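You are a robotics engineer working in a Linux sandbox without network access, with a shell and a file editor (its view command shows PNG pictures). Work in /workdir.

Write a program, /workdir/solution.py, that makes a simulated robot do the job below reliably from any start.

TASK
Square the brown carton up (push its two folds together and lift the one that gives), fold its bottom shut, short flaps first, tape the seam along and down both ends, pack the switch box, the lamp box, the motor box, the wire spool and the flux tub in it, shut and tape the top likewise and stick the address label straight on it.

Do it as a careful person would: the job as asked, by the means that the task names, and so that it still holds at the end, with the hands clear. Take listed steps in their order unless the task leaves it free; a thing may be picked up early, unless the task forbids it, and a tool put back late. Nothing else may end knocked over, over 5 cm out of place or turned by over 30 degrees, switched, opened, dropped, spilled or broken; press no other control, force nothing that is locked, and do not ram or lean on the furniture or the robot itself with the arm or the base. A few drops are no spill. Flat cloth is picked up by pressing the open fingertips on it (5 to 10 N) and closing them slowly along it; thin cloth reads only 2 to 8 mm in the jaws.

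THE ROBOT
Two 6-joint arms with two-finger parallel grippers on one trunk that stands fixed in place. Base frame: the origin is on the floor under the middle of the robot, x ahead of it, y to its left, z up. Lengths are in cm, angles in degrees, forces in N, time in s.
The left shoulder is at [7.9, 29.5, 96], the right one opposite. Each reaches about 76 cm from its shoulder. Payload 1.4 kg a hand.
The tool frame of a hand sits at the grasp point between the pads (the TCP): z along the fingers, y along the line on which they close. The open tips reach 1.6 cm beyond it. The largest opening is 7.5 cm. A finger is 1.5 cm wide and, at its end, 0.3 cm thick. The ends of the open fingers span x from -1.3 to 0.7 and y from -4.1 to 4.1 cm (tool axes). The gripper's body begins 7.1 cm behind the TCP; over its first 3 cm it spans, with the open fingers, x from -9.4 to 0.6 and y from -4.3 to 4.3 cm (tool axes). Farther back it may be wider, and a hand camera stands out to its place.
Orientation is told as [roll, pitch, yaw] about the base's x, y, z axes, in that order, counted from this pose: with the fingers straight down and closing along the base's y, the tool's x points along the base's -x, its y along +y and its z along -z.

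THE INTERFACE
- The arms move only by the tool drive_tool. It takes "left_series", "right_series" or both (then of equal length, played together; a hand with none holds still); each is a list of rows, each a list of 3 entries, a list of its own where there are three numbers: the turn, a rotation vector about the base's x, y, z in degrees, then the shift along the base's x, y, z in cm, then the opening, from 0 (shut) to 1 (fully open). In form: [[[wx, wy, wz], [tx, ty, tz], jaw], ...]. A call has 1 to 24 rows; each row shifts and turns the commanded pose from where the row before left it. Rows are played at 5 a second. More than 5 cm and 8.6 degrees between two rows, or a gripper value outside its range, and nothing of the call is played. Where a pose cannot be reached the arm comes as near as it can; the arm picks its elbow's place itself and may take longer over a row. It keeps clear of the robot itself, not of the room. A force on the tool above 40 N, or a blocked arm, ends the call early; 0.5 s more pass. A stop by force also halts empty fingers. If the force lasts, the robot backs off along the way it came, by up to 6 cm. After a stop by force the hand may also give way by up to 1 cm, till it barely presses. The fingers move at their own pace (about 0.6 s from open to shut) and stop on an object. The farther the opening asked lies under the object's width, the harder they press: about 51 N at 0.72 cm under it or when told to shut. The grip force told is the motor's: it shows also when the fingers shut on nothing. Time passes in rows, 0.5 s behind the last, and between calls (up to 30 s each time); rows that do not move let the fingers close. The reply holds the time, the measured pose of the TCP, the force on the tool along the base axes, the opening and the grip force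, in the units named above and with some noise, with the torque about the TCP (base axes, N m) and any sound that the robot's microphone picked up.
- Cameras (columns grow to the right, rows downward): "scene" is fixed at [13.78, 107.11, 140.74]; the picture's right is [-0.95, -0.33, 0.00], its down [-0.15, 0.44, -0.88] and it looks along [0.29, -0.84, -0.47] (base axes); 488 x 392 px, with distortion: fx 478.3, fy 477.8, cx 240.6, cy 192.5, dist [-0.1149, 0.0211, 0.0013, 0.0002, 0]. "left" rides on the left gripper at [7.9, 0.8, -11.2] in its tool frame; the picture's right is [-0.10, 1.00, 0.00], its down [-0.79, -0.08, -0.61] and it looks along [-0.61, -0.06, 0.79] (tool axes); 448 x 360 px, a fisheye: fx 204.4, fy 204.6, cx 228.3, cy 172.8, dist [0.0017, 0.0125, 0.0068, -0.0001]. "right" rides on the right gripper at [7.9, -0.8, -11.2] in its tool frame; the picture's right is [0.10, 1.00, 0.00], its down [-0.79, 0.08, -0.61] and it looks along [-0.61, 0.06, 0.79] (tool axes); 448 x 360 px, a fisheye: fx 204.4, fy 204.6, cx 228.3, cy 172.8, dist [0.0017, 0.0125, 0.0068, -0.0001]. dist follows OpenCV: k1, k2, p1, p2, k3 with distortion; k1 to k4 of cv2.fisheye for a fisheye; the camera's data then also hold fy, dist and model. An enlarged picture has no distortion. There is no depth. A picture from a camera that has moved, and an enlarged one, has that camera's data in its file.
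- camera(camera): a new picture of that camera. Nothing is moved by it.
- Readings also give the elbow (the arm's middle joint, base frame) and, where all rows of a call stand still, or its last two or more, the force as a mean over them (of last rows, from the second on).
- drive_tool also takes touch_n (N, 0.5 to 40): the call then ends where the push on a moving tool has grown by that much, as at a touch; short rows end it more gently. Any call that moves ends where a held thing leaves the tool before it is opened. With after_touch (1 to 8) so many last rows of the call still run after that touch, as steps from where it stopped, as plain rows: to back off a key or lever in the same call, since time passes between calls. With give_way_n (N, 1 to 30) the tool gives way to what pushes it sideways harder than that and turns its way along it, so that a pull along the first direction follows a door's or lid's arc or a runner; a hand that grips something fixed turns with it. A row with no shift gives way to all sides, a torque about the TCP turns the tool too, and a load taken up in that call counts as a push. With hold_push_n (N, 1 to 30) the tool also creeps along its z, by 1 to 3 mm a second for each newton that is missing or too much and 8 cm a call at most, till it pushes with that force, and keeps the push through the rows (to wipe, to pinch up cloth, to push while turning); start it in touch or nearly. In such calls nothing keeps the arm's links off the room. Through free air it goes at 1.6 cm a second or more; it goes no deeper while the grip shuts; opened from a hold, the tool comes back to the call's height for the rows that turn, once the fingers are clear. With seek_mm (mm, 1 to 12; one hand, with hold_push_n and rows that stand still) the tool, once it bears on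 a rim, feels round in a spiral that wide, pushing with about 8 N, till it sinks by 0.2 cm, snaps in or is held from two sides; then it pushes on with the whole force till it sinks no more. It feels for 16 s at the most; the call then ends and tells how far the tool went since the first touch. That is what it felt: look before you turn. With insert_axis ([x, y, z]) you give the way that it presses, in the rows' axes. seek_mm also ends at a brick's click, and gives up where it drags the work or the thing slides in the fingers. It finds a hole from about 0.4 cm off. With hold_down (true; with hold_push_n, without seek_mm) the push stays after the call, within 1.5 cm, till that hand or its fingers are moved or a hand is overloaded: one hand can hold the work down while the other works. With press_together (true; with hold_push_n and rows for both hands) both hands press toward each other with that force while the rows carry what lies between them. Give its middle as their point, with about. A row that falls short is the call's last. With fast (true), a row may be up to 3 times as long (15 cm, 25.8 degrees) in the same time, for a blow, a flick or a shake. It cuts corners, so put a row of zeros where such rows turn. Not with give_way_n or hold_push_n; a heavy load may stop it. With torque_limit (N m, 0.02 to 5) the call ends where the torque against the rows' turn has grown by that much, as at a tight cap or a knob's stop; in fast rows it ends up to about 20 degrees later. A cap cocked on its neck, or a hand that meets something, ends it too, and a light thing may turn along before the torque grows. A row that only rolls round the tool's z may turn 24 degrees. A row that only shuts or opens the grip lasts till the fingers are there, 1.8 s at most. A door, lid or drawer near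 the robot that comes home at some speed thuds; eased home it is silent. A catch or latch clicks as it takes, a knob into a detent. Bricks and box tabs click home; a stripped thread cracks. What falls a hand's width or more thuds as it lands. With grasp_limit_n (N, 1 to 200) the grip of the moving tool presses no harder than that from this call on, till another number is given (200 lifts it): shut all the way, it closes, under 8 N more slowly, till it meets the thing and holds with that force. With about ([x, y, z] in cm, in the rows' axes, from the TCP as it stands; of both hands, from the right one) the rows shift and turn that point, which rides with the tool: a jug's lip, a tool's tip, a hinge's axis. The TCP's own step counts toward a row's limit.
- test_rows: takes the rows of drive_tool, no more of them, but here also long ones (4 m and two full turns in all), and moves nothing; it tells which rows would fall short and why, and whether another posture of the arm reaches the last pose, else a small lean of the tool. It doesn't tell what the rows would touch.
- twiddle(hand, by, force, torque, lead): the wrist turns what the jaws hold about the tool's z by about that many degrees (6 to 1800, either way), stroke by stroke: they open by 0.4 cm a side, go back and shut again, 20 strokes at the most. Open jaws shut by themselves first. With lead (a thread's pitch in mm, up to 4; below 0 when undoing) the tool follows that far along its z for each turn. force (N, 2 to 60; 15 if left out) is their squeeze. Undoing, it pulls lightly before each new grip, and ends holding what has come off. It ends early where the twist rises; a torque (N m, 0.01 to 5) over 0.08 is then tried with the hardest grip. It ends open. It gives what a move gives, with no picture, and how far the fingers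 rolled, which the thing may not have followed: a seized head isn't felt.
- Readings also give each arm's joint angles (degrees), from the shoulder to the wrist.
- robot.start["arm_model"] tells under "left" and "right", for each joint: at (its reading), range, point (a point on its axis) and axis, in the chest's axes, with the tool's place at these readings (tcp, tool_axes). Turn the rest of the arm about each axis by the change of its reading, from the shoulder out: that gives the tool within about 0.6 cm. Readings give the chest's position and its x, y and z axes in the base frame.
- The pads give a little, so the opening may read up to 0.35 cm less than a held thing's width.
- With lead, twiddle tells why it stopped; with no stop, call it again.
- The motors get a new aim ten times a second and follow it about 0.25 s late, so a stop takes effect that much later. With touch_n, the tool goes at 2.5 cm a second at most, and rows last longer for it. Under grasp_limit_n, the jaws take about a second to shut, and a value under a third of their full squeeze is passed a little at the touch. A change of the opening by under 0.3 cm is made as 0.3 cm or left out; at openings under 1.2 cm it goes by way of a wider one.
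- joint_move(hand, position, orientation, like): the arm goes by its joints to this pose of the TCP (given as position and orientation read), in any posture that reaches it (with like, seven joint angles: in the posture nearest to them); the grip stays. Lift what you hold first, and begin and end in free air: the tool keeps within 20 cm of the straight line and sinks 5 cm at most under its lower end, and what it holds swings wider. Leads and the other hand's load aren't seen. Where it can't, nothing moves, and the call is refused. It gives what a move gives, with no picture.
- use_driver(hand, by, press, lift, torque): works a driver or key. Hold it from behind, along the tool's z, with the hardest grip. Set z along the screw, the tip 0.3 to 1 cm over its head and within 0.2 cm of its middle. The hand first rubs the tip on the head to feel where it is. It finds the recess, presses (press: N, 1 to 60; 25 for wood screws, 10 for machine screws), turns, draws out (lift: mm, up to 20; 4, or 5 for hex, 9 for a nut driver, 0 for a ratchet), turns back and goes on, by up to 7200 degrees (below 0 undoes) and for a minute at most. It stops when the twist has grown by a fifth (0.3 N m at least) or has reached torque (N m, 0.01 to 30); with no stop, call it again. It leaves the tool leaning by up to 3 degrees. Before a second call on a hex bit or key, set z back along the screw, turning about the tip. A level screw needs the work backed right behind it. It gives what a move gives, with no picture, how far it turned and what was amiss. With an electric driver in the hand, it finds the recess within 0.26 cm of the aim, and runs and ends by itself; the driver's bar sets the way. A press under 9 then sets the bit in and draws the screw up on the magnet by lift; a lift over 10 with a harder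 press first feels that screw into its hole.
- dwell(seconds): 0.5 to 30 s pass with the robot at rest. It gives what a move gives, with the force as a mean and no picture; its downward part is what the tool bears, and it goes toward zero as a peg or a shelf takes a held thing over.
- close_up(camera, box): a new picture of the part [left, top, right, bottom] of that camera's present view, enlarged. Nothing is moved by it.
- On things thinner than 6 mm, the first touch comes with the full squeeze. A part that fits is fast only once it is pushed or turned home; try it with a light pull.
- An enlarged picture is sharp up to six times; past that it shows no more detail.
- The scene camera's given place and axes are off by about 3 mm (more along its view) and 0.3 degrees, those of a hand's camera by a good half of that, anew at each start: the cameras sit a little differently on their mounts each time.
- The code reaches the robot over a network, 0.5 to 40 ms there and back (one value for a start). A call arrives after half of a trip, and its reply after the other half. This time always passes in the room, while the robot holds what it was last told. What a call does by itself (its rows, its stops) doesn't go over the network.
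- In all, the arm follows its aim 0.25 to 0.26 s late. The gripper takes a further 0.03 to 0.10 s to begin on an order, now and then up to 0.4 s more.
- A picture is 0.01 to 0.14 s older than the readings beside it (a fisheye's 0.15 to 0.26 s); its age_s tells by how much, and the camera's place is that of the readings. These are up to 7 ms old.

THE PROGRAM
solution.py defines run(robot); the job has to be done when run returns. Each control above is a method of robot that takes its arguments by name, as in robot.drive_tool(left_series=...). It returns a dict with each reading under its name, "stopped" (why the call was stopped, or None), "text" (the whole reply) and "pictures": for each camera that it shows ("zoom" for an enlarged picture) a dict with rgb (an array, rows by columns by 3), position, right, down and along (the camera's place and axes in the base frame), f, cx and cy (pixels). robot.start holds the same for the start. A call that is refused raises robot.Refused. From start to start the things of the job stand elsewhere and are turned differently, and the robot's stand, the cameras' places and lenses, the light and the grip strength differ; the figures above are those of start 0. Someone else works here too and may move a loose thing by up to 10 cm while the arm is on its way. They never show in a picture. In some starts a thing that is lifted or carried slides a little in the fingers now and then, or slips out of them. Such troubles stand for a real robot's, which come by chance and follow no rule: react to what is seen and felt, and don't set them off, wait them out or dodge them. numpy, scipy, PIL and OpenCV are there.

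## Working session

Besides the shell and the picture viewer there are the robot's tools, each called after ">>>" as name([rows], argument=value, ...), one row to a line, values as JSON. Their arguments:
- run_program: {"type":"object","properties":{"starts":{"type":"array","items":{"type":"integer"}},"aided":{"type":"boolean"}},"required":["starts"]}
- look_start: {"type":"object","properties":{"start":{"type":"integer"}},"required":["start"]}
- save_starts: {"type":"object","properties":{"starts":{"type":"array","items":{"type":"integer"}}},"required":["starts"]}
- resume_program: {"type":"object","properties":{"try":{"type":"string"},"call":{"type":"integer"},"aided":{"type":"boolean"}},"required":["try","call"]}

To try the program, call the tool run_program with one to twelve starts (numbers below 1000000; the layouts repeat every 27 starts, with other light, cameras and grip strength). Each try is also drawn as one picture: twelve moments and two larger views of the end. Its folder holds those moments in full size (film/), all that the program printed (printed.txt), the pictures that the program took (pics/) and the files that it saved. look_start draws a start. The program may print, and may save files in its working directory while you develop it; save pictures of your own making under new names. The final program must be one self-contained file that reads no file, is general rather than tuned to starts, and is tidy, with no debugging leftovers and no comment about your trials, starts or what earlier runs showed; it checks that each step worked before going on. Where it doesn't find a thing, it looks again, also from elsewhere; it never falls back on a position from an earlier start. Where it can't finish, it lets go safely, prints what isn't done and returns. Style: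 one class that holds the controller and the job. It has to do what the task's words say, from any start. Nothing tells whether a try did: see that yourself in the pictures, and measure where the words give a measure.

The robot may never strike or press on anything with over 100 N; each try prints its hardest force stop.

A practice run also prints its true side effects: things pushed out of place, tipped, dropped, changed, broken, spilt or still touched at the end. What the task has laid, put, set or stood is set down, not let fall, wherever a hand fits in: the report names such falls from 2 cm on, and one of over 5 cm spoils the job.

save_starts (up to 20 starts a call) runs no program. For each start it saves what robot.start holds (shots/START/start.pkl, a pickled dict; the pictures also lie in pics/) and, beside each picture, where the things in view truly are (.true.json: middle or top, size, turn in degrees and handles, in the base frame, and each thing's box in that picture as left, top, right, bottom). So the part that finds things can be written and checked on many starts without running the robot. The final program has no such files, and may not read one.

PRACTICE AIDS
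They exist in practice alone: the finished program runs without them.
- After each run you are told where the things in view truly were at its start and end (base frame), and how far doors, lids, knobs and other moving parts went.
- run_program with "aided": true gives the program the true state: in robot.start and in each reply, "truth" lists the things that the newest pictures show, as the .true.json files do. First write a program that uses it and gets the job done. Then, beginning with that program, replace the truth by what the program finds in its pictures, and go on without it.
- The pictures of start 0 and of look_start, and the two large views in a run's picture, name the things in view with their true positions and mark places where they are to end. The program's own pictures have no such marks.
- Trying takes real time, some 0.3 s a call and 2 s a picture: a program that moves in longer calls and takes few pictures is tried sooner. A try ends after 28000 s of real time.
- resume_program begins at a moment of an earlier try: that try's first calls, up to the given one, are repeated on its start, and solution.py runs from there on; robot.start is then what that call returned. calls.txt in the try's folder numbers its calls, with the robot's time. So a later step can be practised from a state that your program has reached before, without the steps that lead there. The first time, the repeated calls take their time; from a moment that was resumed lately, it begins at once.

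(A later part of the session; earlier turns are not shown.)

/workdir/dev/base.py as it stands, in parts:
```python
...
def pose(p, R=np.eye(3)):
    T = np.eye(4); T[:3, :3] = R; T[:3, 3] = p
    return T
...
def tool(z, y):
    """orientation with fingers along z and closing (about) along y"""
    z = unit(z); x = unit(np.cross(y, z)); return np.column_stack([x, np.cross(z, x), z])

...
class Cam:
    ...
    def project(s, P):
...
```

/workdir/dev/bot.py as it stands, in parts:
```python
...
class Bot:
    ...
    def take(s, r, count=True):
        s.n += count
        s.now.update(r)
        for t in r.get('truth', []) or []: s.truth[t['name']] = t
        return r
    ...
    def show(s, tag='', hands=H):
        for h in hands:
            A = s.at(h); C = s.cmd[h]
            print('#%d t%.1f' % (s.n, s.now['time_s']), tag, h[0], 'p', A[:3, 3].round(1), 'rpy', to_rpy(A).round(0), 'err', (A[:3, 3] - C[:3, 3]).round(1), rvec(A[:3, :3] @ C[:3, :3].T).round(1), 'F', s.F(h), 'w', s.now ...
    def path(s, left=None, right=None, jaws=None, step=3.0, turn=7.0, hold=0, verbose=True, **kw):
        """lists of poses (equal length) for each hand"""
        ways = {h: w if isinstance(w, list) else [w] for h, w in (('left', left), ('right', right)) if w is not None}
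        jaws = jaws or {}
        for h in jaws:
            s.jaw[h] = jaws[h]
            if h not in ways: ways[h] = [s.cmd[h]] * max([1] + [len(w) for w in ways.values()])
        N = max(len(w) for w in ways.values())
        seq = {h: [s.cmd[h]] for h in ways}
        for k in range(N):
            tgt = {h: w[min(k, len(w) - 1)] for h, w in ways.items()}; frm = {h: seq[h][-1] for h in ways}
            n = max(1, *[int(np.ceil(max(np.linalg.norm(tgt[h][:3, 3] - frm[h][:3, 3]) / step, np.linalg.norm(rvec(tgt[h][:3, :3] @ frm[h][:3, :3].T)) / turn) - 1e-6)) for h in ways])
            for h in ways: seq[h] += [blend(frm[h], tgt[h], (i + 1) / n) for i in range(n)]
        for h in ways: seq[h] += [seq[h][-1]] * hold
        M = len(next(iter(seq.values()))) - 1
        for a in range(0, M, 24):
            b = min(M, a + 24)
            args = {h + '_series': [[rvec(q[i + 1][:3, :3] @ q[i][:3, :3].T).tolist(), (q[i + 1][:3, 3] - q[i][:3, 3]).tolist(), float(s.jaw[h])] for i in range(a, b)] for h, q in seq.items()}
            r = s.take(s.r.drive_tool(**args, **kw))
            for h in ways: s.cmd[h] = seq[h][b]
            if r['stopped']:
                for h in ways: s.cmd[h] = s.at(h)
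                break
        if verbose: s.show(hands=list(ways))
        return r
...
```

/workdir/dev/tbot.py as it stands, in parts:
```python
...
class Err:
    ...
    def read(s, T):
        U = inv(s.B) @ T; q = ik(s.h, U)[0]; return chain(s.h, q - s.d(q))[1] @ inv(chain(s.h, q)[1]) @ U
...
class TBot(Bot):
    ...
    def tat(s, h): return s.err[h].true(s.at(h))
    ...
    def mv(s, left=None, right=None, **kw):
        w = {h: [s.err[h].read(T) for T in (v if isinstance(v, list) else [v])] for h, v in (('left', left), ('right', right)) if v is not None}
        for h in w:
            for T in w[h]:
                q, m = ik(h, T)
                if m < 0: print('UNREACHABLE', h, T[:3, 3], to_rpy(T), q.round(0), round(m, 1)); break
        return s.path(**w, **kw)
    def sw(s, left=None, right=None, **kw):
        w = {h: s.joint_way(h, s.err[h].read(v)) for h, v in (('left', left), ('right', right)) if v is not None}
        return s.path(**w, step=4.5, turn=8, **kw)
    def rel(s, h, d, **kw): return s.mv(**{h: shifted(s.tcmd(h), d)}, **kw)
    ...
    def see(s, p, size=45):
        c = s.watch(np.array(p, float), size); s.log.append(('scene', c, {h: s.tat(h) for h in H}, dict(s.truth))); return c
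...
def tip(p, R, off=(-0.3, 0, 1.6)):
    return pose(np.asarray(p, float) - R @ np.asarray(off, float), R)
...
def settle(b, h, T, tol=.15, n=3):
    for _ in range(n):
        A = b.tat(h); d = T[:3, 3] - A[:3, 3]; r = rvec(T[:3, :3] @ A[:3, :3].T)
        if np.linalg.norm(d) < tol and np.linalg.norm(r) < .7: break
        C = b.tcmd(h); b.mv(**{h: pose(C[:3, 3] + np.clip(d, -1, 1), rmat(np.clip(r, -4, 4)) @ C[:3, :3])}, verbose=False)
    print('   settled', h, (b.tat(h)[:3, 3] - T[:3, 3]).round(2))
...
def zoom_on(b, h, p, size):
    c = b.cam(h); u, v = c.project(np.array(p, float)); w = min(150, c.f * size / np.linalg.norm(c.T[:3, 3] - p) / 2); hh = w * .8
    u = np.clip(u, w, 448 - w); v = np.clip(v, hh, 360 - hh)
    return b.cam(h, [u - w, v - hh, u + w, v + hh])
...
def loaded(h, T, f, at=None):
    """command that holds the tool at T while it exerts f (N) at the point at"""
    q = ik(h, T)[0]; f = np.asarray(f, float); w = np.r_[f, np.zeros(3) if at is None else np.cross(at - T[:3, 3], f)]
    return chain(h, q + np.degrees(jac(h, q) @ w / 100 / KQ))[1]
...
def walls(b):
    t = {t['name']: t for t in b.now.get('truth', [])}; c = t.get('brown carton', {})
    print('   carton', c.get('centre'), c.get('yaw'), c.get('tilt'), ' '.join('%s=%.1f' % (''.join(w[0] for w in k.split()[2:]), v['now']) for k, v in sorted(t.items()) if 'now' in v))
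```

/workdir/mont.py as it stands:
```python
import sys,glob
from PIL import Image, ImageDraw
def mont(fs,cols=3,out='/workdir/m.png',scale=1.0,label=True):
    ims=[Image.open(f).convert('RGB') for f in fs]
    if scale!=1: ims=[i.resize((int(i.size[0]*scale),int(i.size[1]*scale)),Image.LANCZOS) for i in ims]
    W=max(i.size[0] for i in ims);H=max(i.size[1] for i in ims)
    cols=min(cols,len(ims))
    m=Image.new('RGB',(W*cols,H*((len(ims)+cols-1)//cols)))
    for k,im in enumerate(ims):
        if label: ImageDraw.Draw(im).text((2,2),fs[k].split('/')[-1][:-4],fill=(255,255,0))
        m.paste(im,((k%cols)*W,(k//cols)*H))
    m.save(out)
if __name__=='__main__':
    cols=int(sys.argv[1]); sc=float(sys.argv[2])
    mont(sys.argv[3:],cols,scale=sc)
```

```bash
cd /workdir; cat > solution.py <<'E'
import sys; sys.path.insert(0,'/workdir/dev')
from tbot import *
def run(robot):
    b=TBot(robot,1); b.see([42,8,76],50); walls(b)
    p,yaw=b.T('brown carton'); x=p[0]; y=p[1]; K=pose([x,y,74],rot(Z,yaw))
    RL=rpy(15,0,2); RR=rpy(25,-15,0)
    o=(-.15,0,1.85); oL=(-.15,-3.9,1.85)
    S=app(K,[4.5,-7.6,0]); print(S)
    b.mv(left=tip(S+Z*4,RL,oL),right=tip([x+1,y-27,80],RR,o),jaws={'left':1},verbose=False)
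    T=tip(S+Z*1.9,RL,oL); b.mv(left=T,step=.5); settle(b,'left',T,tol=.05,n=4)
    c=zoom_on(b,'left',S,8); print(c.project(S+Z*1.2),c.project(app(b.tat('left'),oL)))
    b.rel('left',[0,0,-3],step=.3,hold=2); print(app(b.tat('left'),oL));c=zoom_on(b,'left',S,8); walls(b)
    PL=app(b.tat('left'),oL); b.mv(left=loaded('left',tip(PL,RL,oL),-Z*10,PL),step=.5);print(app(b.tat('left'),oL))
    b.mv(right=tip([x+1,y-26.8,73.3],RR,o),step=.7,hold=2)
    for th in (0,3,6,10,14,20):
        t=np.radians(th); b.mv(right=tip([x+1,y-10.5-13.3*np.cos(t),74+15*np.sin(t)],RR,o),step=.5,hold=1); walls(b); print(app(b.tat('left'),oL))
    b.see([42,8,76],50);zoom_on(b,'left',S,12)
    b.rel('right',[0,-4,0],step=1); walls(b)
    b.rel('left',[0,0,8],step=1); walls(b); b.see([42,8,76],50)
E
```

```text
(no output)
```

>>> resume_program(try="010_start1", call=4, aided=true)

```text
start 1: the program ran to its end; ended at 35 s after 27 calls; force stops 0; side effects: none; picture: runs/016_start1/film.png
truly, at the start (base frame, cm): brown carton middle [52.3, 15.6, 74.2], turned -91.0 degrees; switch box middle [48.6, 40.3, 75.6], turned -82.0 degrees; brown carton inside top [47.3, 15.6, 81.8], turned -91.0 degrees; lamp box middle [56.7, 44.7, 75.7], turned 7.0 degrees; motor box middle [56.8, 37.1, 76.1], turned 2.0 degrees; wire spool middle [40.8, 43.7, 75.8], turned 95.0 degrees; flux tub middle [41.6, 35.7, 76.3], turned -85.0 degrees; address label middle [60.3, -36.1, 81.5], turned -87.0 degrees; brown carton back bottom flap middle [42.8, 0.7, 75.1], turned to 0.0 degrees (shut 90.0, open 0.0); brown carton front bottom flap middle [42.9, 15.7, 74.2], turned to 0.0 degrees (shut 90.0, open 0.0); brown carton left bottom flap middle [43.3, 18.7, 74.8], turned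 to 0.0 degrees (shut 90.0, open 0.0); brown carton back wall middle [52.1, 0.6, 75.1], turned to 178.0 degrees (shut 90.0, open 0.0); brown carton left wall middle [52.3, 18.6, 74.8], turned to 2.0 degrees (shut 90.0, open 0.0); order tray middle [49.1, 40.3, 74.6], turned -85.0 degrees; blue tape gun middle [51.7, -18.1, 76.9], turned 11.0 degrees; brown carton back top flap middle [61.5, 0.5, 75.1], turned to 0.0 degrees (shut 90.0, open 0.0)
truly, at the end (base frame, cm): brown carton middle [43.7, 17.5, 74.2], turned -88.0 degrees; switch box middle [48.6, 40.3, 75.6], turned -82.0 degrees; brown carton inside top [38.7, 17.4, 81.8], turned -88.0 degrees; lamp box middle [56.7, 44.7, 75.7], turned 7.0 degrees; motor box middle [56.8, 37.1, 76.1], turned 2.0 degrees; wire spool middle [40.8, 43.7, 75.8], turned 95.0 degrees; flux tub middle [41.6, 35.7, 76.3], turned -85.0 degrees; address label middle [60.3, -36.1, 81.5], turned -87.0 degrees; brown carton front bottom flap middle [34.3, 17.2, 74.2], turned to 0.0 degrees (shut 90.0, open 0.0); brown carton left bottom flap middle [34.6, 20.3, 74.8], turned to -0.0 degrees (shut 90.0, open 0.0); brown carton right wall middle [44.2, -0.5, 74.4], turned to 2.0 degrees (shut 90.0, open 0.0); brown carton left wall middle [43.6, 20.5, 74.8], turned to 2.0 degrees (shut 90.0, open 0.0); blue tape gun middle [51.7, -18.1, 76.9], turned 11.0 degrees; brown carton back wall middle [44.1, 2.5, 75.1], turned to 178.0 degrees (shut 90.0, open 0.0); brown carton right bottom flap middle [35.2, -0.8, 74.4], turned to -0.1 degrees (shut 90.0, open 0.0); brown carton back bottom flap middle [34.7, 2.2, 75.1], turned to 0.5 degrees (shut 90.0, open 0.0)
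truly, parts that move: brown carton back bottom flap turns from 90 (shut) to 0 (open) degrees: 0 at the start, 0 to 0.5 on the way, 0.5 at the end; brown carton front bottom flap turns from 90 (shut) to 0 (open) degrees: 0 at the start, 0 to 0.1 on the way, 0 at the end; brown carton left bottom flap turns from 90 (shut) to 0 (open) degrees: 0 at the start, 0 to 0 on the way, -0 at the end; brown carton back wall turns from 90 (shut) to 0 (open) degrees: 178 at the start, 178 to 178 on the way, 178 at the end; brown carton left wall turns from 90 (shut) to 0 (open) degrees: 2 at the start, 2 to 2 on the way, 2 at the end; brown carton back top flap turns from 90 (shut) to 0 (open) degrees: 0 at the start, 0 to 0 on the way, 0 at the end; brown carton left top flap turns from 90 (shut) to 0 (open) degrees: 0 at the start, 0 to 0 on the way, 0 at the end; brown carton front top flap turns from 90 (shut) to 0 (open) degrees: 0 at the start, 0 to 0 on the way, 0 at the end
   carton [43.7, 17.3, 74.2] -88.0 0 bbf=0.0 btf=0.0 bw=178.0 fbf=0.1 ftf=0.0 lbf=0.0 ltf=0.0 lw=2.0
[36.26 12.54 74.  ]
#4 t13  l [36.1 15.5 79.1] [14. -0.  2.] e [ 0.1 -0.3  0.4] [-1. -0.  0.] F [ 0.4 -0.3  1.1] w 7.49 
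   settled left [-0.03  0.08 -0.04]
[249.02 267.06] [255.72 281.87]
#11 t19  l [36.1 16.  76.8] [15. -0.  2.] e [ 0.  -0.   1.1] [-0. -0. -0.] F [-0.4  1.5  3.5] w 7.49 
[36.37 12.75 73.95]
   carton [43.7, 17.3, 74.2] -88.0 0 bbf=0.5 bw=178.0 fbf=0.0 ftf=0.0 lbf=0.0 ltf=0.0 lw=2.0
#14 t20  l [36.2 16.1 76.7] [15. -0.  2.] e [ 0.3 -0.3  1.8] [-0. -0. -1.] F [0.7 1.1 8.6] w 7.46 
[36.47 12.8  73.86]
#15 t23  r [ 44.3 -10.1  75.6] [ 25. -15.  -0.] e [0.2 0.2 0.7] [ 0. -0. -0.] F [-2.1 -1.5  2.2] w 0.0 
#16 t25  r [44.3 -8.5 75.7] [ 23. -15.  -1.] e [ 0.2 -1.3  0.1] [-2.  0. -1.] F [-1.2 -3.7  0.6] w 0.0 
   carton [43.6, 17.4, 74.2] -88.0 0 bbf=0.5 btf=0.0 bw=178.0 fbf=0.0 lbf=0.0 ltf=0.0 lw=2.0
[36.44 12.82 73.86]
#17 t26  r [44.3 -8.6 75.8] [ 23. -14.  -1.] e [ 0.1 -1.3 -0.6] [-2.  1. -1.] F [ 1.2 -2.8 -1.9] w 0.0 
   carton [43.6, 17.4, 74.2] -88.0 0 bbf=0.5 btf=0.0 bw=178.0 fbf=0.0 lbf=0.0 ltf=0.0 lw=2.0
[36.45 12.82 73.86]
#18 t27  r [44.1 -8.6 76.4] [ 22. -14.  -1.] e [ 0.  -1.4 -0.7] [-2.  1. -1.] F [ 2.  -1.8 -1.4] w 0.0 
   carton [43.6, 17.4, 74.2] -88.0 0 bbf=0.5 btf=0.0 bw=178.0 fbf=0.0 lbf=0.0 ltf=0.0 lw=2.0
[36.45 12.82 73.86]
#19 t29  r [44.2 -7.2 78.1] [ 25. -15.  -0.] e [ 0.1 -0.1 -0. ] [-0.  0. -0.] F [ 1.7 -0.3 -0.4] w 0.0 
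   carton [43.6, 17.4, 74.2] -88.0 0 bbf=0.5 btf=0.0 bw=178.0 fbf=0.0 lbf=0.0 ltf=0.0 lw=2.0
[36.45 12.82 73.86]
#20 t30  r [44.2 -7.1 79.1] [ 25. -15.  -0.] e [ 0.1 -0.2 -0.1] [-0.  0. -0.] F [-0.8  0.1 -0.9] w 0.0 
   carton [43.6, 17.4, 74.2] -88.0 0 bbf=0.5 btf=0.0 bw=178.0 fbf=0.0 lbf=0.0 ltf=0.0 lw=2.0
[36.45 12.82 73.86]
#21 t32  r [44.2 -6.6 80.8] [ 25. -15.  -0.] e [ 0.1 -0.1  0.1] [-0.  0. -0.] F [-0.8 -0.7 -1.6] w 0.0 
   carton [43.6, 17.4, 74.2] -88.0 0 bbf=0.5 btf=0.0 bw=178.0 fbf=0.0 lbf=0.0 ltf=0.0 lw=2.0
[36.45 12.82 73.86]
#25 t33  r [ 44.2 -10.1  80.9] [ 25. -15.  -0.] e [0.1 0.3 0.2] [ 0.  0. -0.] F [ 1.9  1.8 -1.6] w 0.0 
   carton [43.6, 17.4, 74.2] -88.0 0 bbf=0.5 btf=0.0 bw=178.0 fbf=0.0 lbf=0.0 ltf=0.0 lw=2.0
#26 t35  l [35.8 16.2 82.9] [16. -0.  2.] e [-0.1 -0.1  0. ] [-0.  0. -0.] F [-3.4  2.3 -1.1] w 7.49 
   carton [43.7, 17.5, 74.2] -88.0 0 bbf=0.5 btf=0.0 bw=178.0 fbf=0.0 lbf=-0.0 ltf=0.0 lw=2.0
```

```bash
cd /workdir; python3 mont.py 3 1 runs/016_start1/pics/*zoom.png; head -12 runs/016_start1/printed.txt | cut -c1-150
```

```text
   carton [43.7, 17.3, 74.2] -88.0 0 bbf=0.0 btf=0.0 bw=178.0 fbf=0.1 ftf=0.0 lbf=0.0 ltf=0.0 lw=2.0
[36.26 12.54 74.  ]
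#4 t13  l [36.1 15.5 79.1] [14. -0.  2.] e [ 0.1 -0.3  0.4] [-1. -0.  0.] F [ 0.4 -0.3  1.1] w 7.49 
   settled left [-0.03  0.08 -0.04]
[249.02 267.06] [255.72 281.87]
#11 t19  l [36.1 16.  76.8] [15. -0.  2.] e [ 0.  -0.   1.1] [-0. -0. -0.] F [-0.4  1.5  3.5] w 7.49 
[36.37 12.75 73.95]
   carton [43.7, 17.3, 74.2] -88.0 0 bbf=0.5 bw=178.0 fbf=0.0 ftf=0.0 lbf=0.0 ltf=0.0 lw=2.0
#14 t20  l [36.2 16.1 76.7] [15. -0.  2.] e [ 0.3 -0.3  1.8] [-0. -0. -1.] F [0.7 1.1 8.6] w 7.46 
[36.47 12.8  73.86]
#15 t23  r [ 44.3 -10.1  75.6] [ 25. -15.  -0.] e [0.2 0.2 0.7] [ 0. -0. -0.] F [-2.1 -1.5  2.2] w 0.0 
#16 t25  r [44.3 -8.5 75.7] [ 23. -15.  -1.] e [ 0.2 -1.3  0.1] [-2.  0. -1.] F [-1.2 -3.7  0.6] w 0.0 
```

View /workdir/m.png

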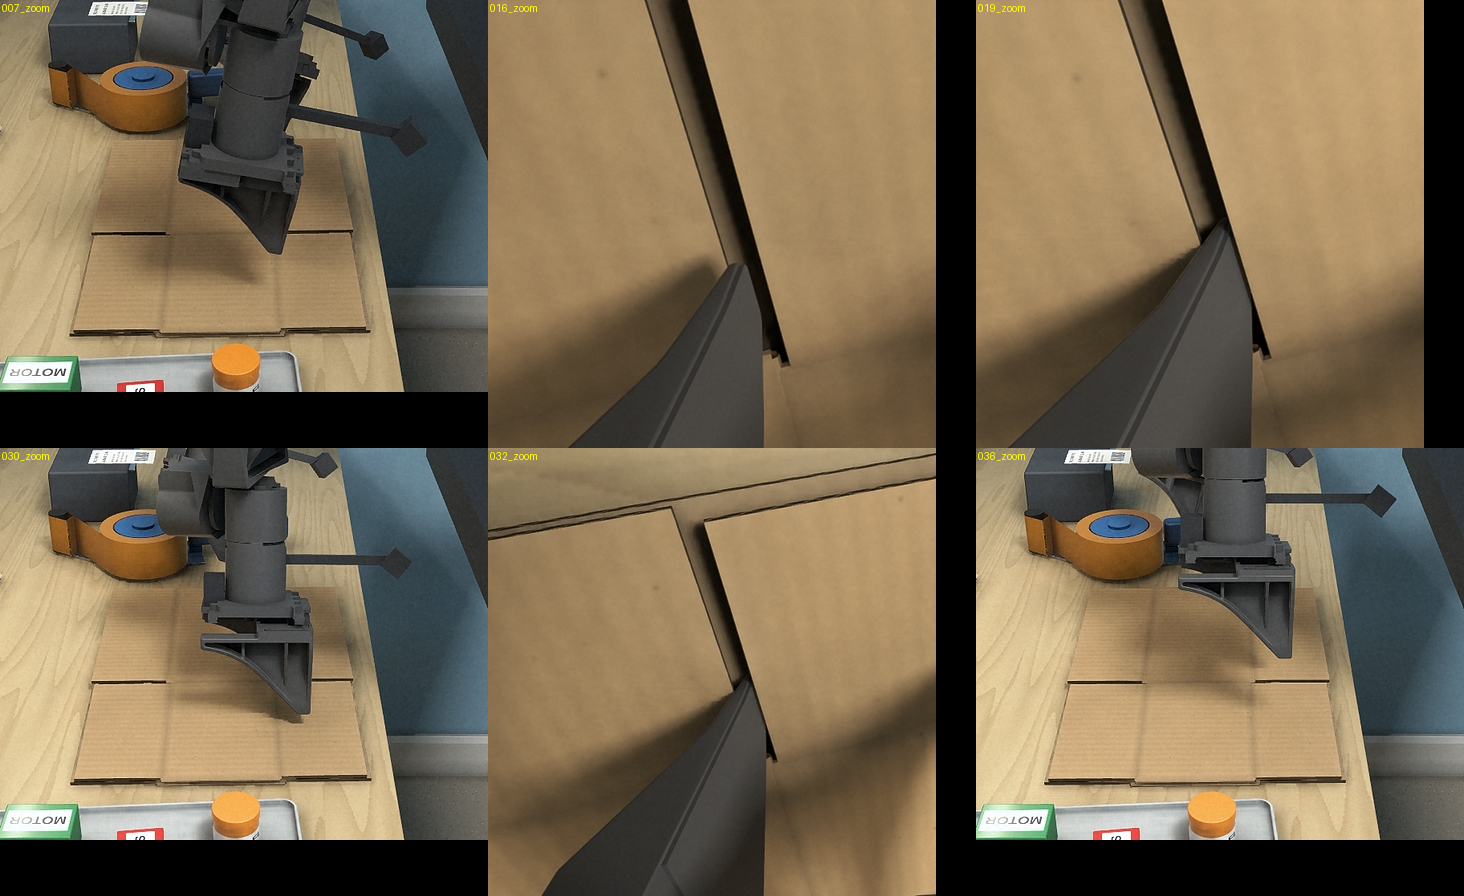

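```bash
cd /workdir; cat > solution.py <<'E'
import sys; sys.path.insert(0,'/workdir/dev')
from tbot import *
def run(robot):
    b=TBot(robot,1); b.see([42,8,76],50); walls(b)
    p,yaw=b.T('brown carton'); x=p[0]; y=p[1]; K=pose([x,y,74],rot(Z,yaw)); k=lambda *a: app(K,a)
    o=(-.15,0,1.85); RL=rpy(-25,-10,0)
    RR=tool([1,0.3,-1],[1,0,1])
    if ik('right',tip(k(13,-14,0),RR,o))[1]<ik('right',tip(k(13,-14,0),RR@rot(Z,180),o))[1]: RR=RR@rot(Z,180)
    print(ik('right',tip(k(13,-14,0),RR,o)))
    b.sw(left=tip(k(7,-2,6),RL,o),right=tip(k(13,-14.3,5),RR,o),verbose=False)
    b.mv(left=loaded('left',tip(k(7,-2,1),RL,o),-Z*10),right=tip(k(13,-14.3,-.8),RR,o),step=.7,hold=1)
    b.mv(right=tip(k(13,-11.8,-.5),RR,o),step=.5,hold=1); zoom_on(b,'right',k(13,-13,0),10); walls(b)
    for a in ((-11.5,.6),(-11,1.5),(-10.5,3),(-9,4.5),(-7,5.5),(-5,6.5)):
        b.mv(right=tip(k(13,*a),RR,o),step=.4,hold=1); walls(b)
    b.see([42,8,76],50)
    b.mv(right=tip(k(13,-14,6),RR,o),step=1,hold=1); walls(b); b.take(robot.dwell(seconds=5)); walls(b)
    b.rel('left',[0,3,10],verbose=False); b.see([42,8,76],50); walls(b)
E
```

```text
(no output)
```

>>> resume_program(try="010_start1", call=4, aided=true)

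```text
start 1: the program ran to its end; ended at 37 s after 18 calls; force stops 0; side effects: none; picture: runs/017_start1/film.png
truly, at the start (base frame, cm): brown carton middle [52.3, 15.6, 74.2], turned -91.0 degrees; switch box middle [48.6, 40.3, 75.6], turned -82.0 degrees; brown carton inside top [47.3, 15.6, 81.8], turned -91.0 degrees; lamp box middle [56.7, 44.7, 75.7], turned 7.0 degrees; motor box middle [56.8, 37.1, 76.1], turned 2.0 degrees; wire spool middle [40.8, 43.7, 75.8], turned 95.0 degrees; flux tub middle [41.6, 35.7, 76.3], turned -85.0 degrees; address label middle [60.3, -36.1, 81.5], turned -87.0 degrees; brown carton back bottom flap middle [42.8, 0.7, 75.1], turned to 0.0 degrees (shut 90.0, open 0.0); brown carton front bottom flap middle [42.9, 15.7, 74.2], turned to 0.0 degrees (shut 90.0, open 0.0); brown carton left bottom flap middle [43.3, 18.7, 74.8], turned to 0.0 degrees (shut 90.0, open 0.0); brown carton back wall middle [52.1, 0.6, 75.1], turned to 178.0 degrees (shut 90.0, open 0.0); brown carton left wall middle [52.3, 18.6, 74.8], turned to 2.0 degrees (shut 90.0, open 0.0); order tray middle [49.1, 40.3, 74.6], turned -85.0 degrees; blue tape gun middle [51.7, -18.1, 76.9], turned 11.0 degrees; brown carton back top flap middle [61.5, 0.5, 75.1], turned to 0.0 degrees (shut 90.0, open 0.0)
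truly, at the end (base frame, cm): brown carton middle [43.7, 17.3, 74.2], turned -88.0 degrees; switch box middle [48.6, 40.3, 75.6], turned -82.0 degrees; brown carton inside top [38.7, 17.1, 81.8], turned -88.0 degrees; lamp box middle [56.7, 44.7, 75.7], turned 7.0 degrees; motor box middle [56.8, 37.1, 76.1], turned 2.0 degrees; wire spool middle [40.8, 43.7, 75.8], turned 95.0 degrees; flux tub middle [41.6, 35.7, 76.3], turned -85.0 degrees; address label middle [60.3, -36.1, 81.5], turned -87.0 degrees; brown carton back bottom flap middle [34.8, 2.0, 75.1], turned to 0.0 degrees (shut 90.0, open 0.0); brown carton left wall middle [43.6, 20.3, 74.8], turned to 2.0 degrees (shut 90.0, open 0.0); brown carton front bottom flap middle [34.3, 17.0, 74.2], turned to 0.1 degrees (shut 90.0, open 0.0); brown carton left bottom flap middle [34.6, 20.0, 74.8], turned to 0.0 degrees (shut 90.0, open 0.0); brown carton back wall middle [44.2, 2.3, 75.1], turned to 178.0 degrees (shut 90.0, open 0.0); brown carton left top flap middle [52.6, 20.6, 74.8], turned to 0.0 degrees (shut 90.0, open 0.0); brown carton front top flap middle [53.1, 17.6, 74.2], turned to 0.0 degrees (shut 90.0, open 0.0); brown carton back top flap middle [53.6, 2.7, 75.1], turned to 0.0 degrees (shut 90.0, open 0.0)
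truly, parts that move: brown carton back bottom flap turns from 90 (shut) to 0 (open) degrees: 0 at the start, 0 to 0 on the way, 0 at the end; brown carton front bottom flap turns from 90 (shut) to 0 (open) degrees: 0 at the start, 0 to 0.1 on the way, 0.1 at the end; brown carton left bottom flap turns from 90 (shut) to 0 (open) degrees: 0 at the start, 0 to 0 on the way, 0 at the end; brown carton back wall turns from 90 (shut) to 0 (open) degrees: 178 at the start, 178 to 178 on the way, 178 at the end; brown carton left wall turns from 90 (shut) to 0 (open) degrees: 2 at the start, 2 to 2 on the way, 2 at the end; brown carton back top flap turns from 90 (shut) to 0 (open) degrees: 0 at the start, 0 to 0 on the way, 0 at the end; brown carton left top flap turns from 90 (shut) to 0 (open) degrees: 0 at the start, 0 to 0 on the way, 0 at the end; brown carton front top flap turns from 90 (shut) to 0 (open) degrees: 0 at the start, 0 to 0 on the way, 0 at the end
   carton [43.7, 17.3, 74.2] -88.0 0 bbf=0.0 btf=0.0 bw=178.0 fbf=0.1 ftf=0.0 lbf=0.0 ltf=0.0 lw=2.0
(array([ 72.5 ,  41.72, 122.37, -14.49, 126.68, -32.76]), np.float64(51.32103211362889))
#4 t15  l [40.1 12.1 76.6] [-22.  -7.  -0.] e [ 0.7 -0.8  2.7] [-2. -1.  0.] F [-0.9  1.1  7.1] w 0.0 
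#4 t15  r [28.7  3.6 76.8] [-45.  -9.  98.] e [0.1 0.3 2.3] [ 0.  1. -0.] F [-0.2 -0.3  0.2] w 0.0 
#5 t17  r [31.1  3.6 77. ] [-45.  -9.  98.] e [0.  0.2 2.2] [ 0.  0. -0.] F [-0.8 -1.5  0.6] w 0.0 
   carton [43.7, 17.3, 74.2] -88.0 0 bbf=0.0 bw=178.0 fbf=0.1 ftf=0.0 lbf=0.0 ltf=0.0 lw=2.0 rbf=0.0
#8 t19  r [31.4  3.5 77.7] [-45.  -8.  98.] e [-0.   0.1  1.8] [-0.  0. -0.] F [-0.2 -0.2 -1.4] w 0.0 
   carton [43.7, 17.3, 74.2] -88.0 0 bbf=0.0 bw=178.0 fbf=0.1 ftf=0.0 lbf=0.0 ltf=0.0 lw=2.0 rbf=0.0
#9 t20  r [31.9  3.5 78.6] [-45.  -8.  98.] e [-0.   0.1  1.9] [-0.  0. -0.] F [-0.6  0.2 -0.3] w 0.0 
   carton [43.7, 17.3, 74.2] -88.0 0 bbf=0.0 bw=178.0 fbf=0.1 ftf=0.0 lbf=0.0 ltf=0.0 lw=2.0 rbf=0.0
#10 t22  r [32.3  3.5 80.1] [-45.  -8.  98.] e [-0.1  0.1  1.8] [-0.  0. -0.] F [-0.1  0.5 -0.1] w 0.0 
   carton [43.7, 17.3, 74.2] -88.0 0 bbf=0.0 bw=178.0 fbf=0.1 ftf=0.0 lbf=0.0 ltf=0.0 lw=2.0 rbf=0.0
#11 t23  r [33.8  3.5 81.5] [-45.  -8.  98.] e [-0.1  0.   1.8] [-0.  0. -0.] F [-0.2  0.5 -1.5] w 0.0 
   carton [43.7, 17.3, 74.2] -88.0 0 bbf=0.0 bw=178.0 fbf=0.1 ftf=0.0 lbf=0.0 ltf=0.0 lw=2.0 rbf=0.0
#12 t25  r [35.9  3.8 82.8] [-45.  -8.  98.] e [-0.   0.3  2. ] [-0.  0. -0.] F [-0.2  0.5 -1.3] w 0.0 
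   carton [43.7, 17.3, 74.2] -88.0 0 bbf=0.0 bw=178.0 fbf=0.1 ftf=0.0 lbf=0.0 ltf=0.0 lw=2.0 rbf=0.0
#13 t27  r [38.   3.9 83.9] [-46.  -8.  98.] e [0.1 0.3 2.1] [-0.  0. -0.] F [-0.4 -0.8  0.3] w 0.0 
   carton [43.7, 17.3, 74.2] -88.0 0 bbf=0.0 bw=178.0 fbf=0.1 ftf=0.0 lbf=0.0 ltf=0.0 lw=2.0 rbf=0.0
#15 t30  r [29.   3.6 83.2] [-45.  -9.  99.] e [0.1 0.3 2. ] [0. 1. 0.] F [ 0.5  1.6 -0.5] w 0.0 
   carton [43.7, 17.3, 74.2] -88.0 0 bbf=0.0 bw=178.0 fbf=0.1 ftf=0.0 lbf=0.0 ltf=0.0 lw=2.0 rbf=0.0
   carton [43.7, 17.3, 74.2] -88.0 0 bbf=0.0 bw=178.0 fbf=0.1 ftf=0.0 lbf=0.0 ltf=0.0 lw=2.0 rbf=0.0
   carton [43.7, 17.3, 74.2] -88.0 0 bbf=0.0 bw=178.0 fbf=0.1 ftf=0.0 lbf=0.0 ltf=0.0 lw=2.0 rbf=0.0
```

```bash
cd /workdir; python3 mont.py 3 1 $(ls runs/017_start1/pics/*zoom.png | tail -3)
```

```text
(no output)
```

View /workdir/m.png

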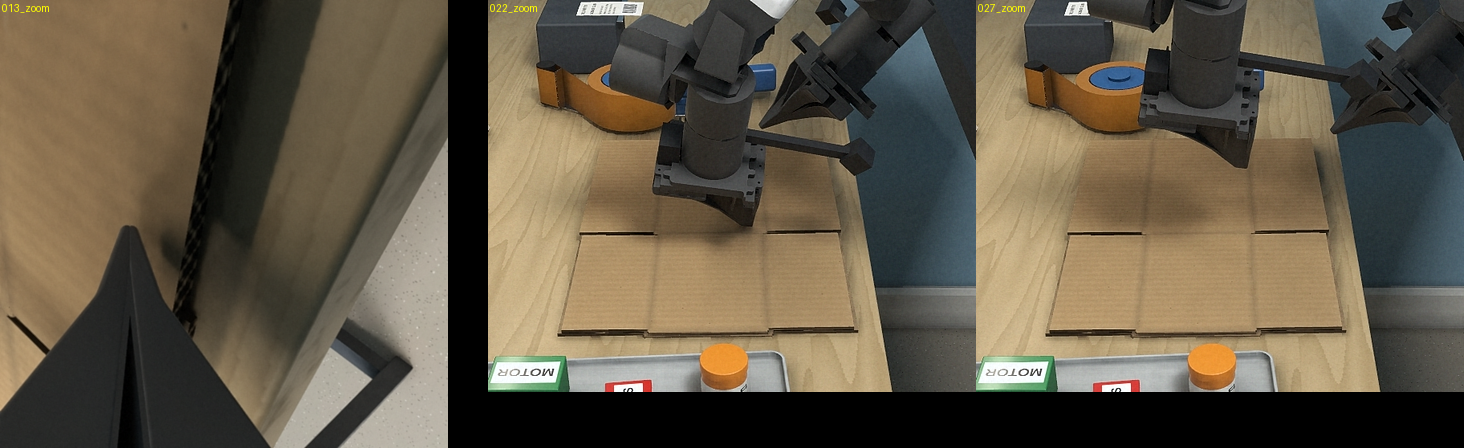

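```bash
cd /workdir; python3 - <<'E'
s=open('dev/bot.py').read()
s=s.replace("""            for h in ways: s.cmd[h] = seq[h][b]
""","""            for h in ways: s.cmd[h] = seq[h][b]
            note = [l for l in r['text'].split('\\n') if ': ' not in l or not l.split(': ')[0].startswith(('time', 'left', 'right', 'chest', 'truth'))]
            if note: print('   NOTE', str(note)[:500], [k for k in r if not k.startswith(('left', 'right', 'chest'))] if s.n < 4 else '')
""")
open('dev/bot.py','w').write(s)
s=open('solution.py').read()
s=s[:s.index("    for a in")]
open('solution.py','w').write(s+"    print(b.now['text'])\n")
E
```

```text
(no output)
```

>>> resume_program(try="010_start1", call=4, aided=true)

```text
start 1: the program ran to its end; ended at 17 s after 7 calls; force stops 0; side effects: parcel back is still touched; picture: runs/018_start1/film.png
truly, at the start (base frame, cm): brown carton middle [52.3, 15.6, 74.2], turned -91.0 degrees; switch box middle [48.6, 40.3, 75.6], turned -82.0 degrees; brown carton inside top [47.3, 15.6, 81.8], turned -91.0 degrees; lamp box middle [56.7, 44.7, 75.7], turned 7.0 degrees; motor box middle [56.8, 37.1, 76.1], turned 2.0 degrees; wire spool middle [40.8, 43.7, 75.8], turned 95.0 degrees; flux tub middle [41.6, 35.7, 76.3], turned -85.0 degrees; address label middle [60.3, -36.1, 81.5], turned -87.0 degrees; brown carton back bottom flap middle [42.8, 0.7, 75.1], turned to 0.0 degrees (shut 90.0, open 0.0); brown carton front bottom flap middle [42.9, 15.7, 74.2], turned to 0.0 degrees (shut 90.0, open 0.0); brown carton left bottom flap middle [43.3, 18.7, 74.8], turned to 0.0 degrees (shut 90.0, open 0.0); brown carton back wall middle [52.1, 0.6, 75.1], turned to 178.0 degrees (shut 90.0, open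 0.0); brown carton left wall middle [52.3, 18.6, 74.8], turned to 2.0 degrees (shut 90.0, open 0.0); order tray middle [49.1, 40.3, 74.6], turned -85.0 degrees; blue tape gun middle [51.7, -18.1, 76.9], turned 11.0 degrees; brown carton back top flap middle [61.5, 0.5, 75.1], turned to 0.0 degrees (shut 90.0, open 0.0)
truly, at the end (base frame, cm): brown carton middle [43.7, 17.3, 74.2], turned -88.0 degrees; switch box middle [48.6, 40.3, 75.6], turned -82.0 degrees; brown carton inside top [38.7, 17.1, 81.8], turned -88.0 degrees; lamp box middle [56.7, 44.7, 75.7], turned 7.0 degrees; motor box middle [56.8, 37.1, 76.1], turned 2.0 degrees; wire spool middle [40.8, 43.7, 75.8], turned 95.0 degrees; flux tub middle [41.6, 35.7, 76.3], turned -85.0 degrees; address label middle [60.3, -36.1, 81.5], turned -87.0 degrees; brown carton back bottom flap middle [34.8, 2.0, 75.1], turned to 0.0 degrees (shut 90.0, open 0.0); brown carton right bottom flap middle [35.3, -1.0, 74.4], turned to 0.0 degrees (shut 90.0, open 0.0); brown carton front bottom flap middle [34.3, 17.0, 74.2], turned to 0.1 degrees (shut 90.0, open 0.0); brown carton left wall middle [43.6, 20.3, 74.8], turned to 2.0 degrees (shut 90.0, open 0.0); brown carton left bottom flap middle [34.6, 20.0, 74.8], turned to 0.0 degrees (shut 90.0, open 0.0); brown carton back wall middle [44.2, 2.3, 75.1], turned to 178.0 degrees (shut 90.0, open 0.0); brown carton front top flap middle [53.1, 17.7, 74.2], turned to 0.0 degrees (shut 90.0, open 0.0); brown carton left top flap middle [52.6, 20.6, 74.8], turned to 0.0 degrees (shut 90.0, open 0.0)
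truly, parts that move: brown carton back bottom flap turns from 90 (shut) to 0 (open) degrees: 0 at the start, 0 to 0 on the way, 0 at the end; brown carton front bottom flap turns from 90 (shut) to 0 (open) degrees: 0 at the start, 0 to 0.1 on the way, 0.1 at the end; brown carton left bottom flap turns from 90 (shut) to 0 (open) degrees: 0 at the start, 0 to 0 on the way, 0 at the end; brown carton back wall turns from 90 (shut) to 0 (open) degrees: 178 at the start, 178 to 178 on the way, 178 at the end; brown carton left wall turns from 90 (shut) to 0 (open) degrees: 2 at the start, 2 to 2 on the way, 2 at the end; brown carton back top flap turns from 90 (shut) to 0 (open) degrees: 0 at the start, 0 to 0 on the way, 0 at the end; brown carton left top flap turns from 90 (shut) to 0 (open) degrees: 0 at the start, 0 to 0 on the way, 0 at the end; brown carton front top flap turns from 90 (shut) to 0 (open) degrees: 0 at the start, 0 to 0 on the way, 0 at the end
   carton [43.7, 17.3, 74.2] -88.0 0 bbf=0.0 btf=0.0 bw=178.0 fbf=0.1 ftf=0.0 lbf=0.0 ltf=0.0 lw=2.0
(array([ 72.5 ,  41.72, 122.37, -14.49, 126.68, -32.76]), np.float64(51.32103211362889))
#4 t16  l [40.1 12.1 76.6] [-22.  -7.  -0.] e [ 0.7 -0.8  2.7] [-3. -1.  0.] F [-1.9  1.1  6.4] w 0.0 
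#4 t16  r [28.7  3.6 76.8] [-45.  -9.  98.] e [0.1 0.3 2.4] [ 0.  0. -0.] F [-0.2 -0.7  0.2] w 0.0 
#5 t17  r [31.1  3.6 76.9] [-45.  -8.  98.] e [0.  0.2 2.1] [-0.  0. -0.] F [-1.1 -3.   2.4] w 0.0 
   carton [43.7, 17.3, 74.2] -88.0 0 bbf=0.0 bw=178.0 fbf=0.1 ftf=0.0 lbf=0.0 ltf=0.0 lw=2.0 rbf=0.0
3.10 times; it has an f, cx and cy of its own
```

```bash
cd /workdir; python3 - <<'E'
s=open('dev/bot.py').read()
i=s.index("            note = "); j=s.index("            if r['stopped']:")
s=s[:i]+"""            if getattr(s, 'loud', 0): print(r['text'][:1500].split('truth')[0])
"""+s[j:]
open('dev/bot.py','w').write(s)
s=open('solution.py').read()
s=s[:s.index("    b.mv(left=loaded")].replace("    b.sw(","    b.loud=1; b.sw(")
open('solution.py','w').write(s+"    b.show()\n")
E
```

```text
(no output)
```

>>> resume_program(try="010_start1", call=4, aided=true)

```text
start 1: the program ran to its end; ended at 13 s after 3 calls; force stops 0; side effects: none; picture: runs/019_start1/film.png
truly, at the start (base frame, cm): brown carton middle [52.3, 15.6, 74.2], turned -91.0 degrees; switch box middle [48.6, 40.3, 75.6], turned -82.0 degrees; brown carton inside top [47.3, 15.6, 81.8], turned -91.0 degrees; lamp box middle [56.7, 44.7, 75.7], turned 7.0 degrees; motor box middle [56.8, 37.1, 76.1], turned 2.0 degrees; wire spool middle [40.8, 43.7, 75.8], turned 95.0 degrees; flux tub middle [41.6, 35.7, 76.3], turned -85.0 degrees; address label middle [60.3, -36.1, 81.5], turned -87.0 degrees; brown carton back bottom flap middle [42.8, 0.7, 75.1], turned to 0.0 degrees (shut 90.0, open 0.0); brown carton front bottom flap middle [42.9, 15.7, 74.2], turned to 0.0 degrees (shut 90.0, open 0.0); brown carton left bottom flap middle [43.3, 18.7, 74.8], turned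 to 0.0 degrees (shut 90.0, open 0.0); brown carton back wall middle [52.1, 0.6, 75.1], turned to 178.0 degrees (shut 90.0, open 0.0); brown carton left wall middle [52.3, 18.6, 74.8], turned to 2.0 degrees (shut 90.0, open 0.0); order tray middle [49.1, 40.3, 74.6], turned -85.0 degrees; blue tape gun middle [51.7, -18.1, 76.9], turned 11.0 degrees; brown carton back top flap middle [61.5, 0.5, 75.1], turned to 0.0 degrees (shut 90.0, open 0.0)
truly, at the end (base frame, cm): brown carton middle [43.7, 17.3, 74.2], turned -88.0 degrees; switch box middle [48.6, 40.3, 75.6], turned -82.0 degrees; brown carton inside top [38.7, 17.2, 81.8], turned -88.0 degrees; lamp box middle [56.7, 44.7, 75.7], turned 7.0 degrees; motor box middle [56.8, 37.1, 76.1], turned 2.0 degrees; wire spool middle [40.8, 43.7, 75.8], turned 95.0 degrees; flux tub middle [41.6, 35.7, 76.3], turned -85.0 degrees; address label middle [60.3, -36.1, 81.5], turned -87.0 degrees; brown carton back bottom flap middle [34.8, 2.0, 75.1], turned to 0.0 degrees (shut 90.0, open 0.0); brown carton right bottom flap middle [35.3, -1.0, 74.4], turned to 0.0 degrees (shut 90.0, open 0.0); brown carton back wall middle [44.2, 2.3, 75.1], turned to 178.0 degrees (shut 90.0, open 0.0); brown carton left wall middle [43.6, 20.3, 74.8], turned to 2.0 degrees (shut 90.0, open 0.0); brown carton front bottom flap middle [34.3, 17.0, 74.2], turned to 0.1 degrees (shut 90.0, open 0.0); brown carton left bottom flap middle [34.6, 20.0, 74.8], turned to 0.0 degrees (shut 90.0, open 0.0); brown carton front top flap middle [53.1, 17.7, 74.2], turned to 0.0 degrees (shut 90.0, open 0.0); brown carton left top flap middle [52.6, 20.7, 74.8], turned to 0.0 degrees (shut 90.0, open 0.0)
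truly, parts that move: brown carton back bottom flap turns from 90 (shut) to 0 (open) degrees: 0 at the start, 0 to 0 on the way, 0 at the end; brown carton front bottom flap turns from 90 (shut) to 0 (open) degrees: 0 at the start, 0 to 0.1 on the way, 0.1 at the end; brown carton left bottom flap turns from 90 (shut) to 0 (open) degrees: 0 at the start, 0 to 0 on the way, 0 at the end; brown carton back wall turns from 90 (shut) to 0 (open) degrees: 178 at the start, 178 to 178 on the way, 178 at the end; brown carton left wall turns from 90 (shut) to 0 (open) degrees: 2 at the start, 2 to 2 on the way, 2 at the end; brown carton back top flap turns from 90 (shut) to 0 (open) degrees: 0 at the start, 0 to 0 on the way, 0 at the end; brown carton left top flap turns from 90 (shut) to 0 (open) degrees: 0 at the start, 0 to 0 on the way, 0 at the end; brown carton front top flap turns from 90 (shut) to 0 (open) degrees: 0 at the start, 0 to 0 on the way, 0 at the end
   carton [43.7, 17.3, 74.2] -88.0 0 bbf=0.0 btf=0.0 bw=178.0 fbf=0.1 ftf=0.0 lbf=0.0 ltf=0.0 lw=2.0
(array([ 72.5 ,  41.72, 122.37, -14.49, 126.68, -32.76]), np.float64(51.32103211362889))
time_s: 12.9
left_position: [41.37, 10.93, 82.31]
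left_orientation: [-26.9, -10.7, -0.1]
left_contact_force: [0.3, 0.9, 0.2]
left_wrist_torque: [0.02, -0.01, 0.02]
left_width: 0.0
left_gripper_force: 43.3
left_joint angles: [17.4, 30.5, 0.0, 107.0, 24.0, 67.5, 18.4]
left_elbow: [20.7, 25.4, 118.71]
right_position: [29.8, 2.54, 80.42]
right_orientation: [-44.8, -4.4, 99.1]
right_contact_force: [1.6, 2.6, -0.8]
right_wrist_torque: [-0.01, 0.05, 0.06]
right_width: 0.0
right_gripper_force: 43.3
right_joint angles: [71.1, 32.6, 0.0, 120.8, -1.5, 126.6, -35.7]
right_elbow: [11.29, -14.71, 118.18]
left joints allow a turn about the tool's z of: [140.0, -100.0]
right joints allow a turn about the tool's z of: [50.0, -30.0]
chest position: [0.0, 0.0, 96.02]
chest axes: [[1.0, 0.0, 0.0], [0.0, 1.0, 0.0], [0.0, 0.0, 1.0]]
#3 t13  l [41.4 11.  81.9] [-25. -10.  -0.] e [-0.1 -0.   0.3] [-0. -0. -0.] F [0.3 0.9 0.2] w 0.0 
#3 t13  r [28.7  3.4 80.5] [-45.  -8.  98.] e [0.1 0.2 0.2] [-0.  1. -0.] F [ 1.6  2.6 -0.8] w 0.0
```

```bash
cd /workdir; python3 - <<'E'
s=open('solution.py').read()
s=s.replace("b.loud=1; ","").replace("    b.show()\n","    b.loud=1; b.mv(left=loaded('left',tip(k(7,-2,1),RL,o),-Z*10),right=tip(k(13,-14.3,-.8),RR,o),step=.7,hold=1); print({k:v for k,v in b.now.items() if k not in ('text','pictures','truth','arm_model') and not k.startswith(('left','right'))})\n")
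open('solution.py','w').write(s)
E
```

```text
(no output)
```

>>> resume_program(try="010_start1", call=4, aided=true)

```text
start 1: the program ran to its end; ended at 16 s after 4 calls; force stops 0; side effects: parcel back is still touched; picture: runs/020_start1/film.png
truly, at the start (base frame, cm): brown carton middle [52.3, 15.6, 74.2], turned -91.0 degrees; switch box middle [48.6, 40.3, 75.6], turned -82.0 degrees; brown carton inside top [47.3, 15.6, 81.8], turned -91.0 degrees; lamp box middle [56.7, 44.7, 75.7], turned 7.0 degrees; motor box middle [56.8, 37.1, 76.1], turned 2.0 degrees; wire spool middle [40.8, 43.7, 75.8], turned 95.0 degrees; flux tub middle [41.6, 35.7, 76.3], turned -85.0 degrees; address label middle [60.3, -36.1, 81.5], turned -87.0 degrees; brown carton back bottom flap middle [42.8, 0.7, 75.1], turned to 0.0 degrees (shut 90.0, open 0.0); brown carton front bottom flap middle [42.9, 15.7, 74.2], turned to 0.0 degrees (shut 90.0, open 0.0); brown carton left bottom flap middle [43.3, 18.7, 74.8], turned to 0.0 degrees (shut 90.0, open 0.0); brown carton back wall middle [52.1, 0.6, 75.1], turned to 178.0 degrees (shut 90.0, open 0.0); brown carton left wall middle [52.3, 18.6, 74.8], turned to 2.0 degrees (shut 90.0, open 0.0); order tray middle [49.1, 40.3, 74.6], turned -85.0 degrees; blue tape gun middle [51.7, -18.1, 76.9], turned 11.0 degrees; brown carton back top flap middle [61.5, 0.5, 75.1], turned to 0.0 degrees (shut 90.0, open 0.0)
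truly, at the end (base frame, cm): brown carton middle [43.7, 17.3, 74.2], turned -88.0 degrees; switch box middle [48.6, 40.3, 75.6], turned -82.0 degrees; brown carton inside top [38.7, 17.1, 81.8], turned -88.0 degrees; lamp box middle [56.7, 44.7, 75.7], turned 7.0 degrees; motor box middle [56.8, 37.1, 76.1], turned 2.0 degrees; wire spool middle [40.8, 43.7, 75.8], turned 95.0 degrees; flux tub middle [41.6, 35.7, 76.3], turned -85.0 degrees; address label middle [60.3, -36.1, 81.5], turned -87.0 degrees; brown carton back bottom flap middle [34.8, 2.0, 75.1], turned to 0.0 degrees (shut 90.0, open 0.0); brown carton front bottom flap middle [34.3, 17.0, 74.2], turned to 0.1 degrees (shut 90.0, open 0.0); brown carton right bottom flap middle [35.3, -1.0, 74.4], turned to 0.0 degrees (shut 90.0, open 0.0); brown carton left wall middle [43.6, 20.3, 74.8], turned to 2.0 degrees (shut 90.0, open 0.0); brown carton left bottom flap middle [34.6, 20.0, 74.8], turned to 0.0 degrees (shut 90.0, open 0.0); brown carton back wall middle [44.2, 2.3, 75.1], turned to 178.0 degrees (shut 90.0, open 0.0); brown carton front top flap middle [53.1, 17.7, 74.2], turned to 0.0 degrees (shut 90.0, open 0.0); brown carton left top flap middle [52.6, 20.7, 74.8], turned to 0.0 degrees (shut 90.0, open 0.0)
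truly, parts that move: brown carton back bottom flap turns from 90 (shut) to 0 (open) degrees: 0 at the start, 0 to 0 on the way, 0 at the end; brown carton front bottom flap turns from 90 (shut) to 0 (open) degrees: 0 at the start, 0 to 0.1 on the way, 0.1 at the end; brown carton left bottom flap turns from 90 (shut) to 0 (open) degrees: 0 at the start, 0 to 0 on the way, 0 at the end; brown carton back wall turns from 90 (shut) to 0 (open) degrees: 178 at the start, 178 to 178 on the way, 178 at the end; brown carton left wall turns from 90 (shut) to 0 (open) degrees: 2 at the start, 2 to 2 on the way, 2 at the end; brown carton back top flap turns from 90 (shut) to 0 (open) degrees: 0 at the start, 0 to 0 on the way, 0 at the end; brown carton left top flap turns from 90 (shut) to 0 (open) degrees: 0 at the start, 0 to 0 on the way, 0 at the end; brown carton front top flap turns from 90 (shut) to 0 (open) degrees: 0 at the start, 0 to 0 on the way, 0 at the end
   carton [43.7, 17.3, 74.2] -88.0 0 bbf=0.0 btf=0.0 bw=178.0 fbf=0.1 ftf=0.0 lbf=0.0 ltf=0.0 lw=2.0
(array([ 72.5 ,  41.72, 122.37, -14.49, 126.68, -32.76]), np.float64(51.32103211362889))
time_s: 15.6
left_position: [40.05, 12.0, 76.94]
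left_orientation: [-23.5, -7.8, -0.3]
left_contact_force: [-1.9, 1.1, 6.4]
left_wrist_torque: [0.06, 0.1, 0.01]
left_width: 0.0
left_gripper_force: 43.5
left_joint angles: [17.4, 37.0, 0.0, 110.0, 18.4, 69.8, 18.0]
left_elbow: [23.09, 24.69, 117.1]
right_position: [29.85, 2.71, 76.77]
right_orientation: [-45.2, -4.8, 98.9]
right_contact_force: [-0.2, -0.7, 0.2]
right_wrist_torque: [-0.02, 0.05, 0.01]
right_width: 0.0
right_gripper_force: 43.7
right_joint angles: [71.2, 39.5, 0.0, 121.0, -9.1, 126.9, -35.4]
right_elbow: [12.1, -12.19, 116.41]
right hand out of reach, approached as far as the arm can: row 10 (row 10: the arm would meet the robot's body; short by 0.5 cm and 0.0 degrees)
left joints allow a turn about the tool's z of: [140.0, -100.0]
right joints allow a turn about the tool's z of: [50.0, 0.0]
chest position: [-0.01, 0.0, 96.02]
chest axes: [[1.0, 0.0, 0.0001], [0.0, 1.0, 0.0], [-0.0001, 0.0, 1.0]]
#4 t16  l [40.1 12.1 76.6] [-22.  -7.  -0.] e [ 0.7 -0.8  2.7] [-3. -1.  0.] F [-1.9  1.1  6.4] w 0.0 
#4 t16  r [28.7  3.6 76.8] [-45.  -9.  98.] e [0.1 0.3 2.4] [ 0.  0. -0.] F [-0.2 -0.7  0.2] w 0.0 
{'stopped': None, 'time_s': 15.6, 'chest position': [-0.01, 0.0, 96.02], 'chest axes': [[1.0, 0.0, 0.0001], [0.0, 1.0, 0.0], [-0.0001, 0.0, 1.0]], 'taken': '', '2.43 times; it has an f, cx and cy of its own': ''}
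```

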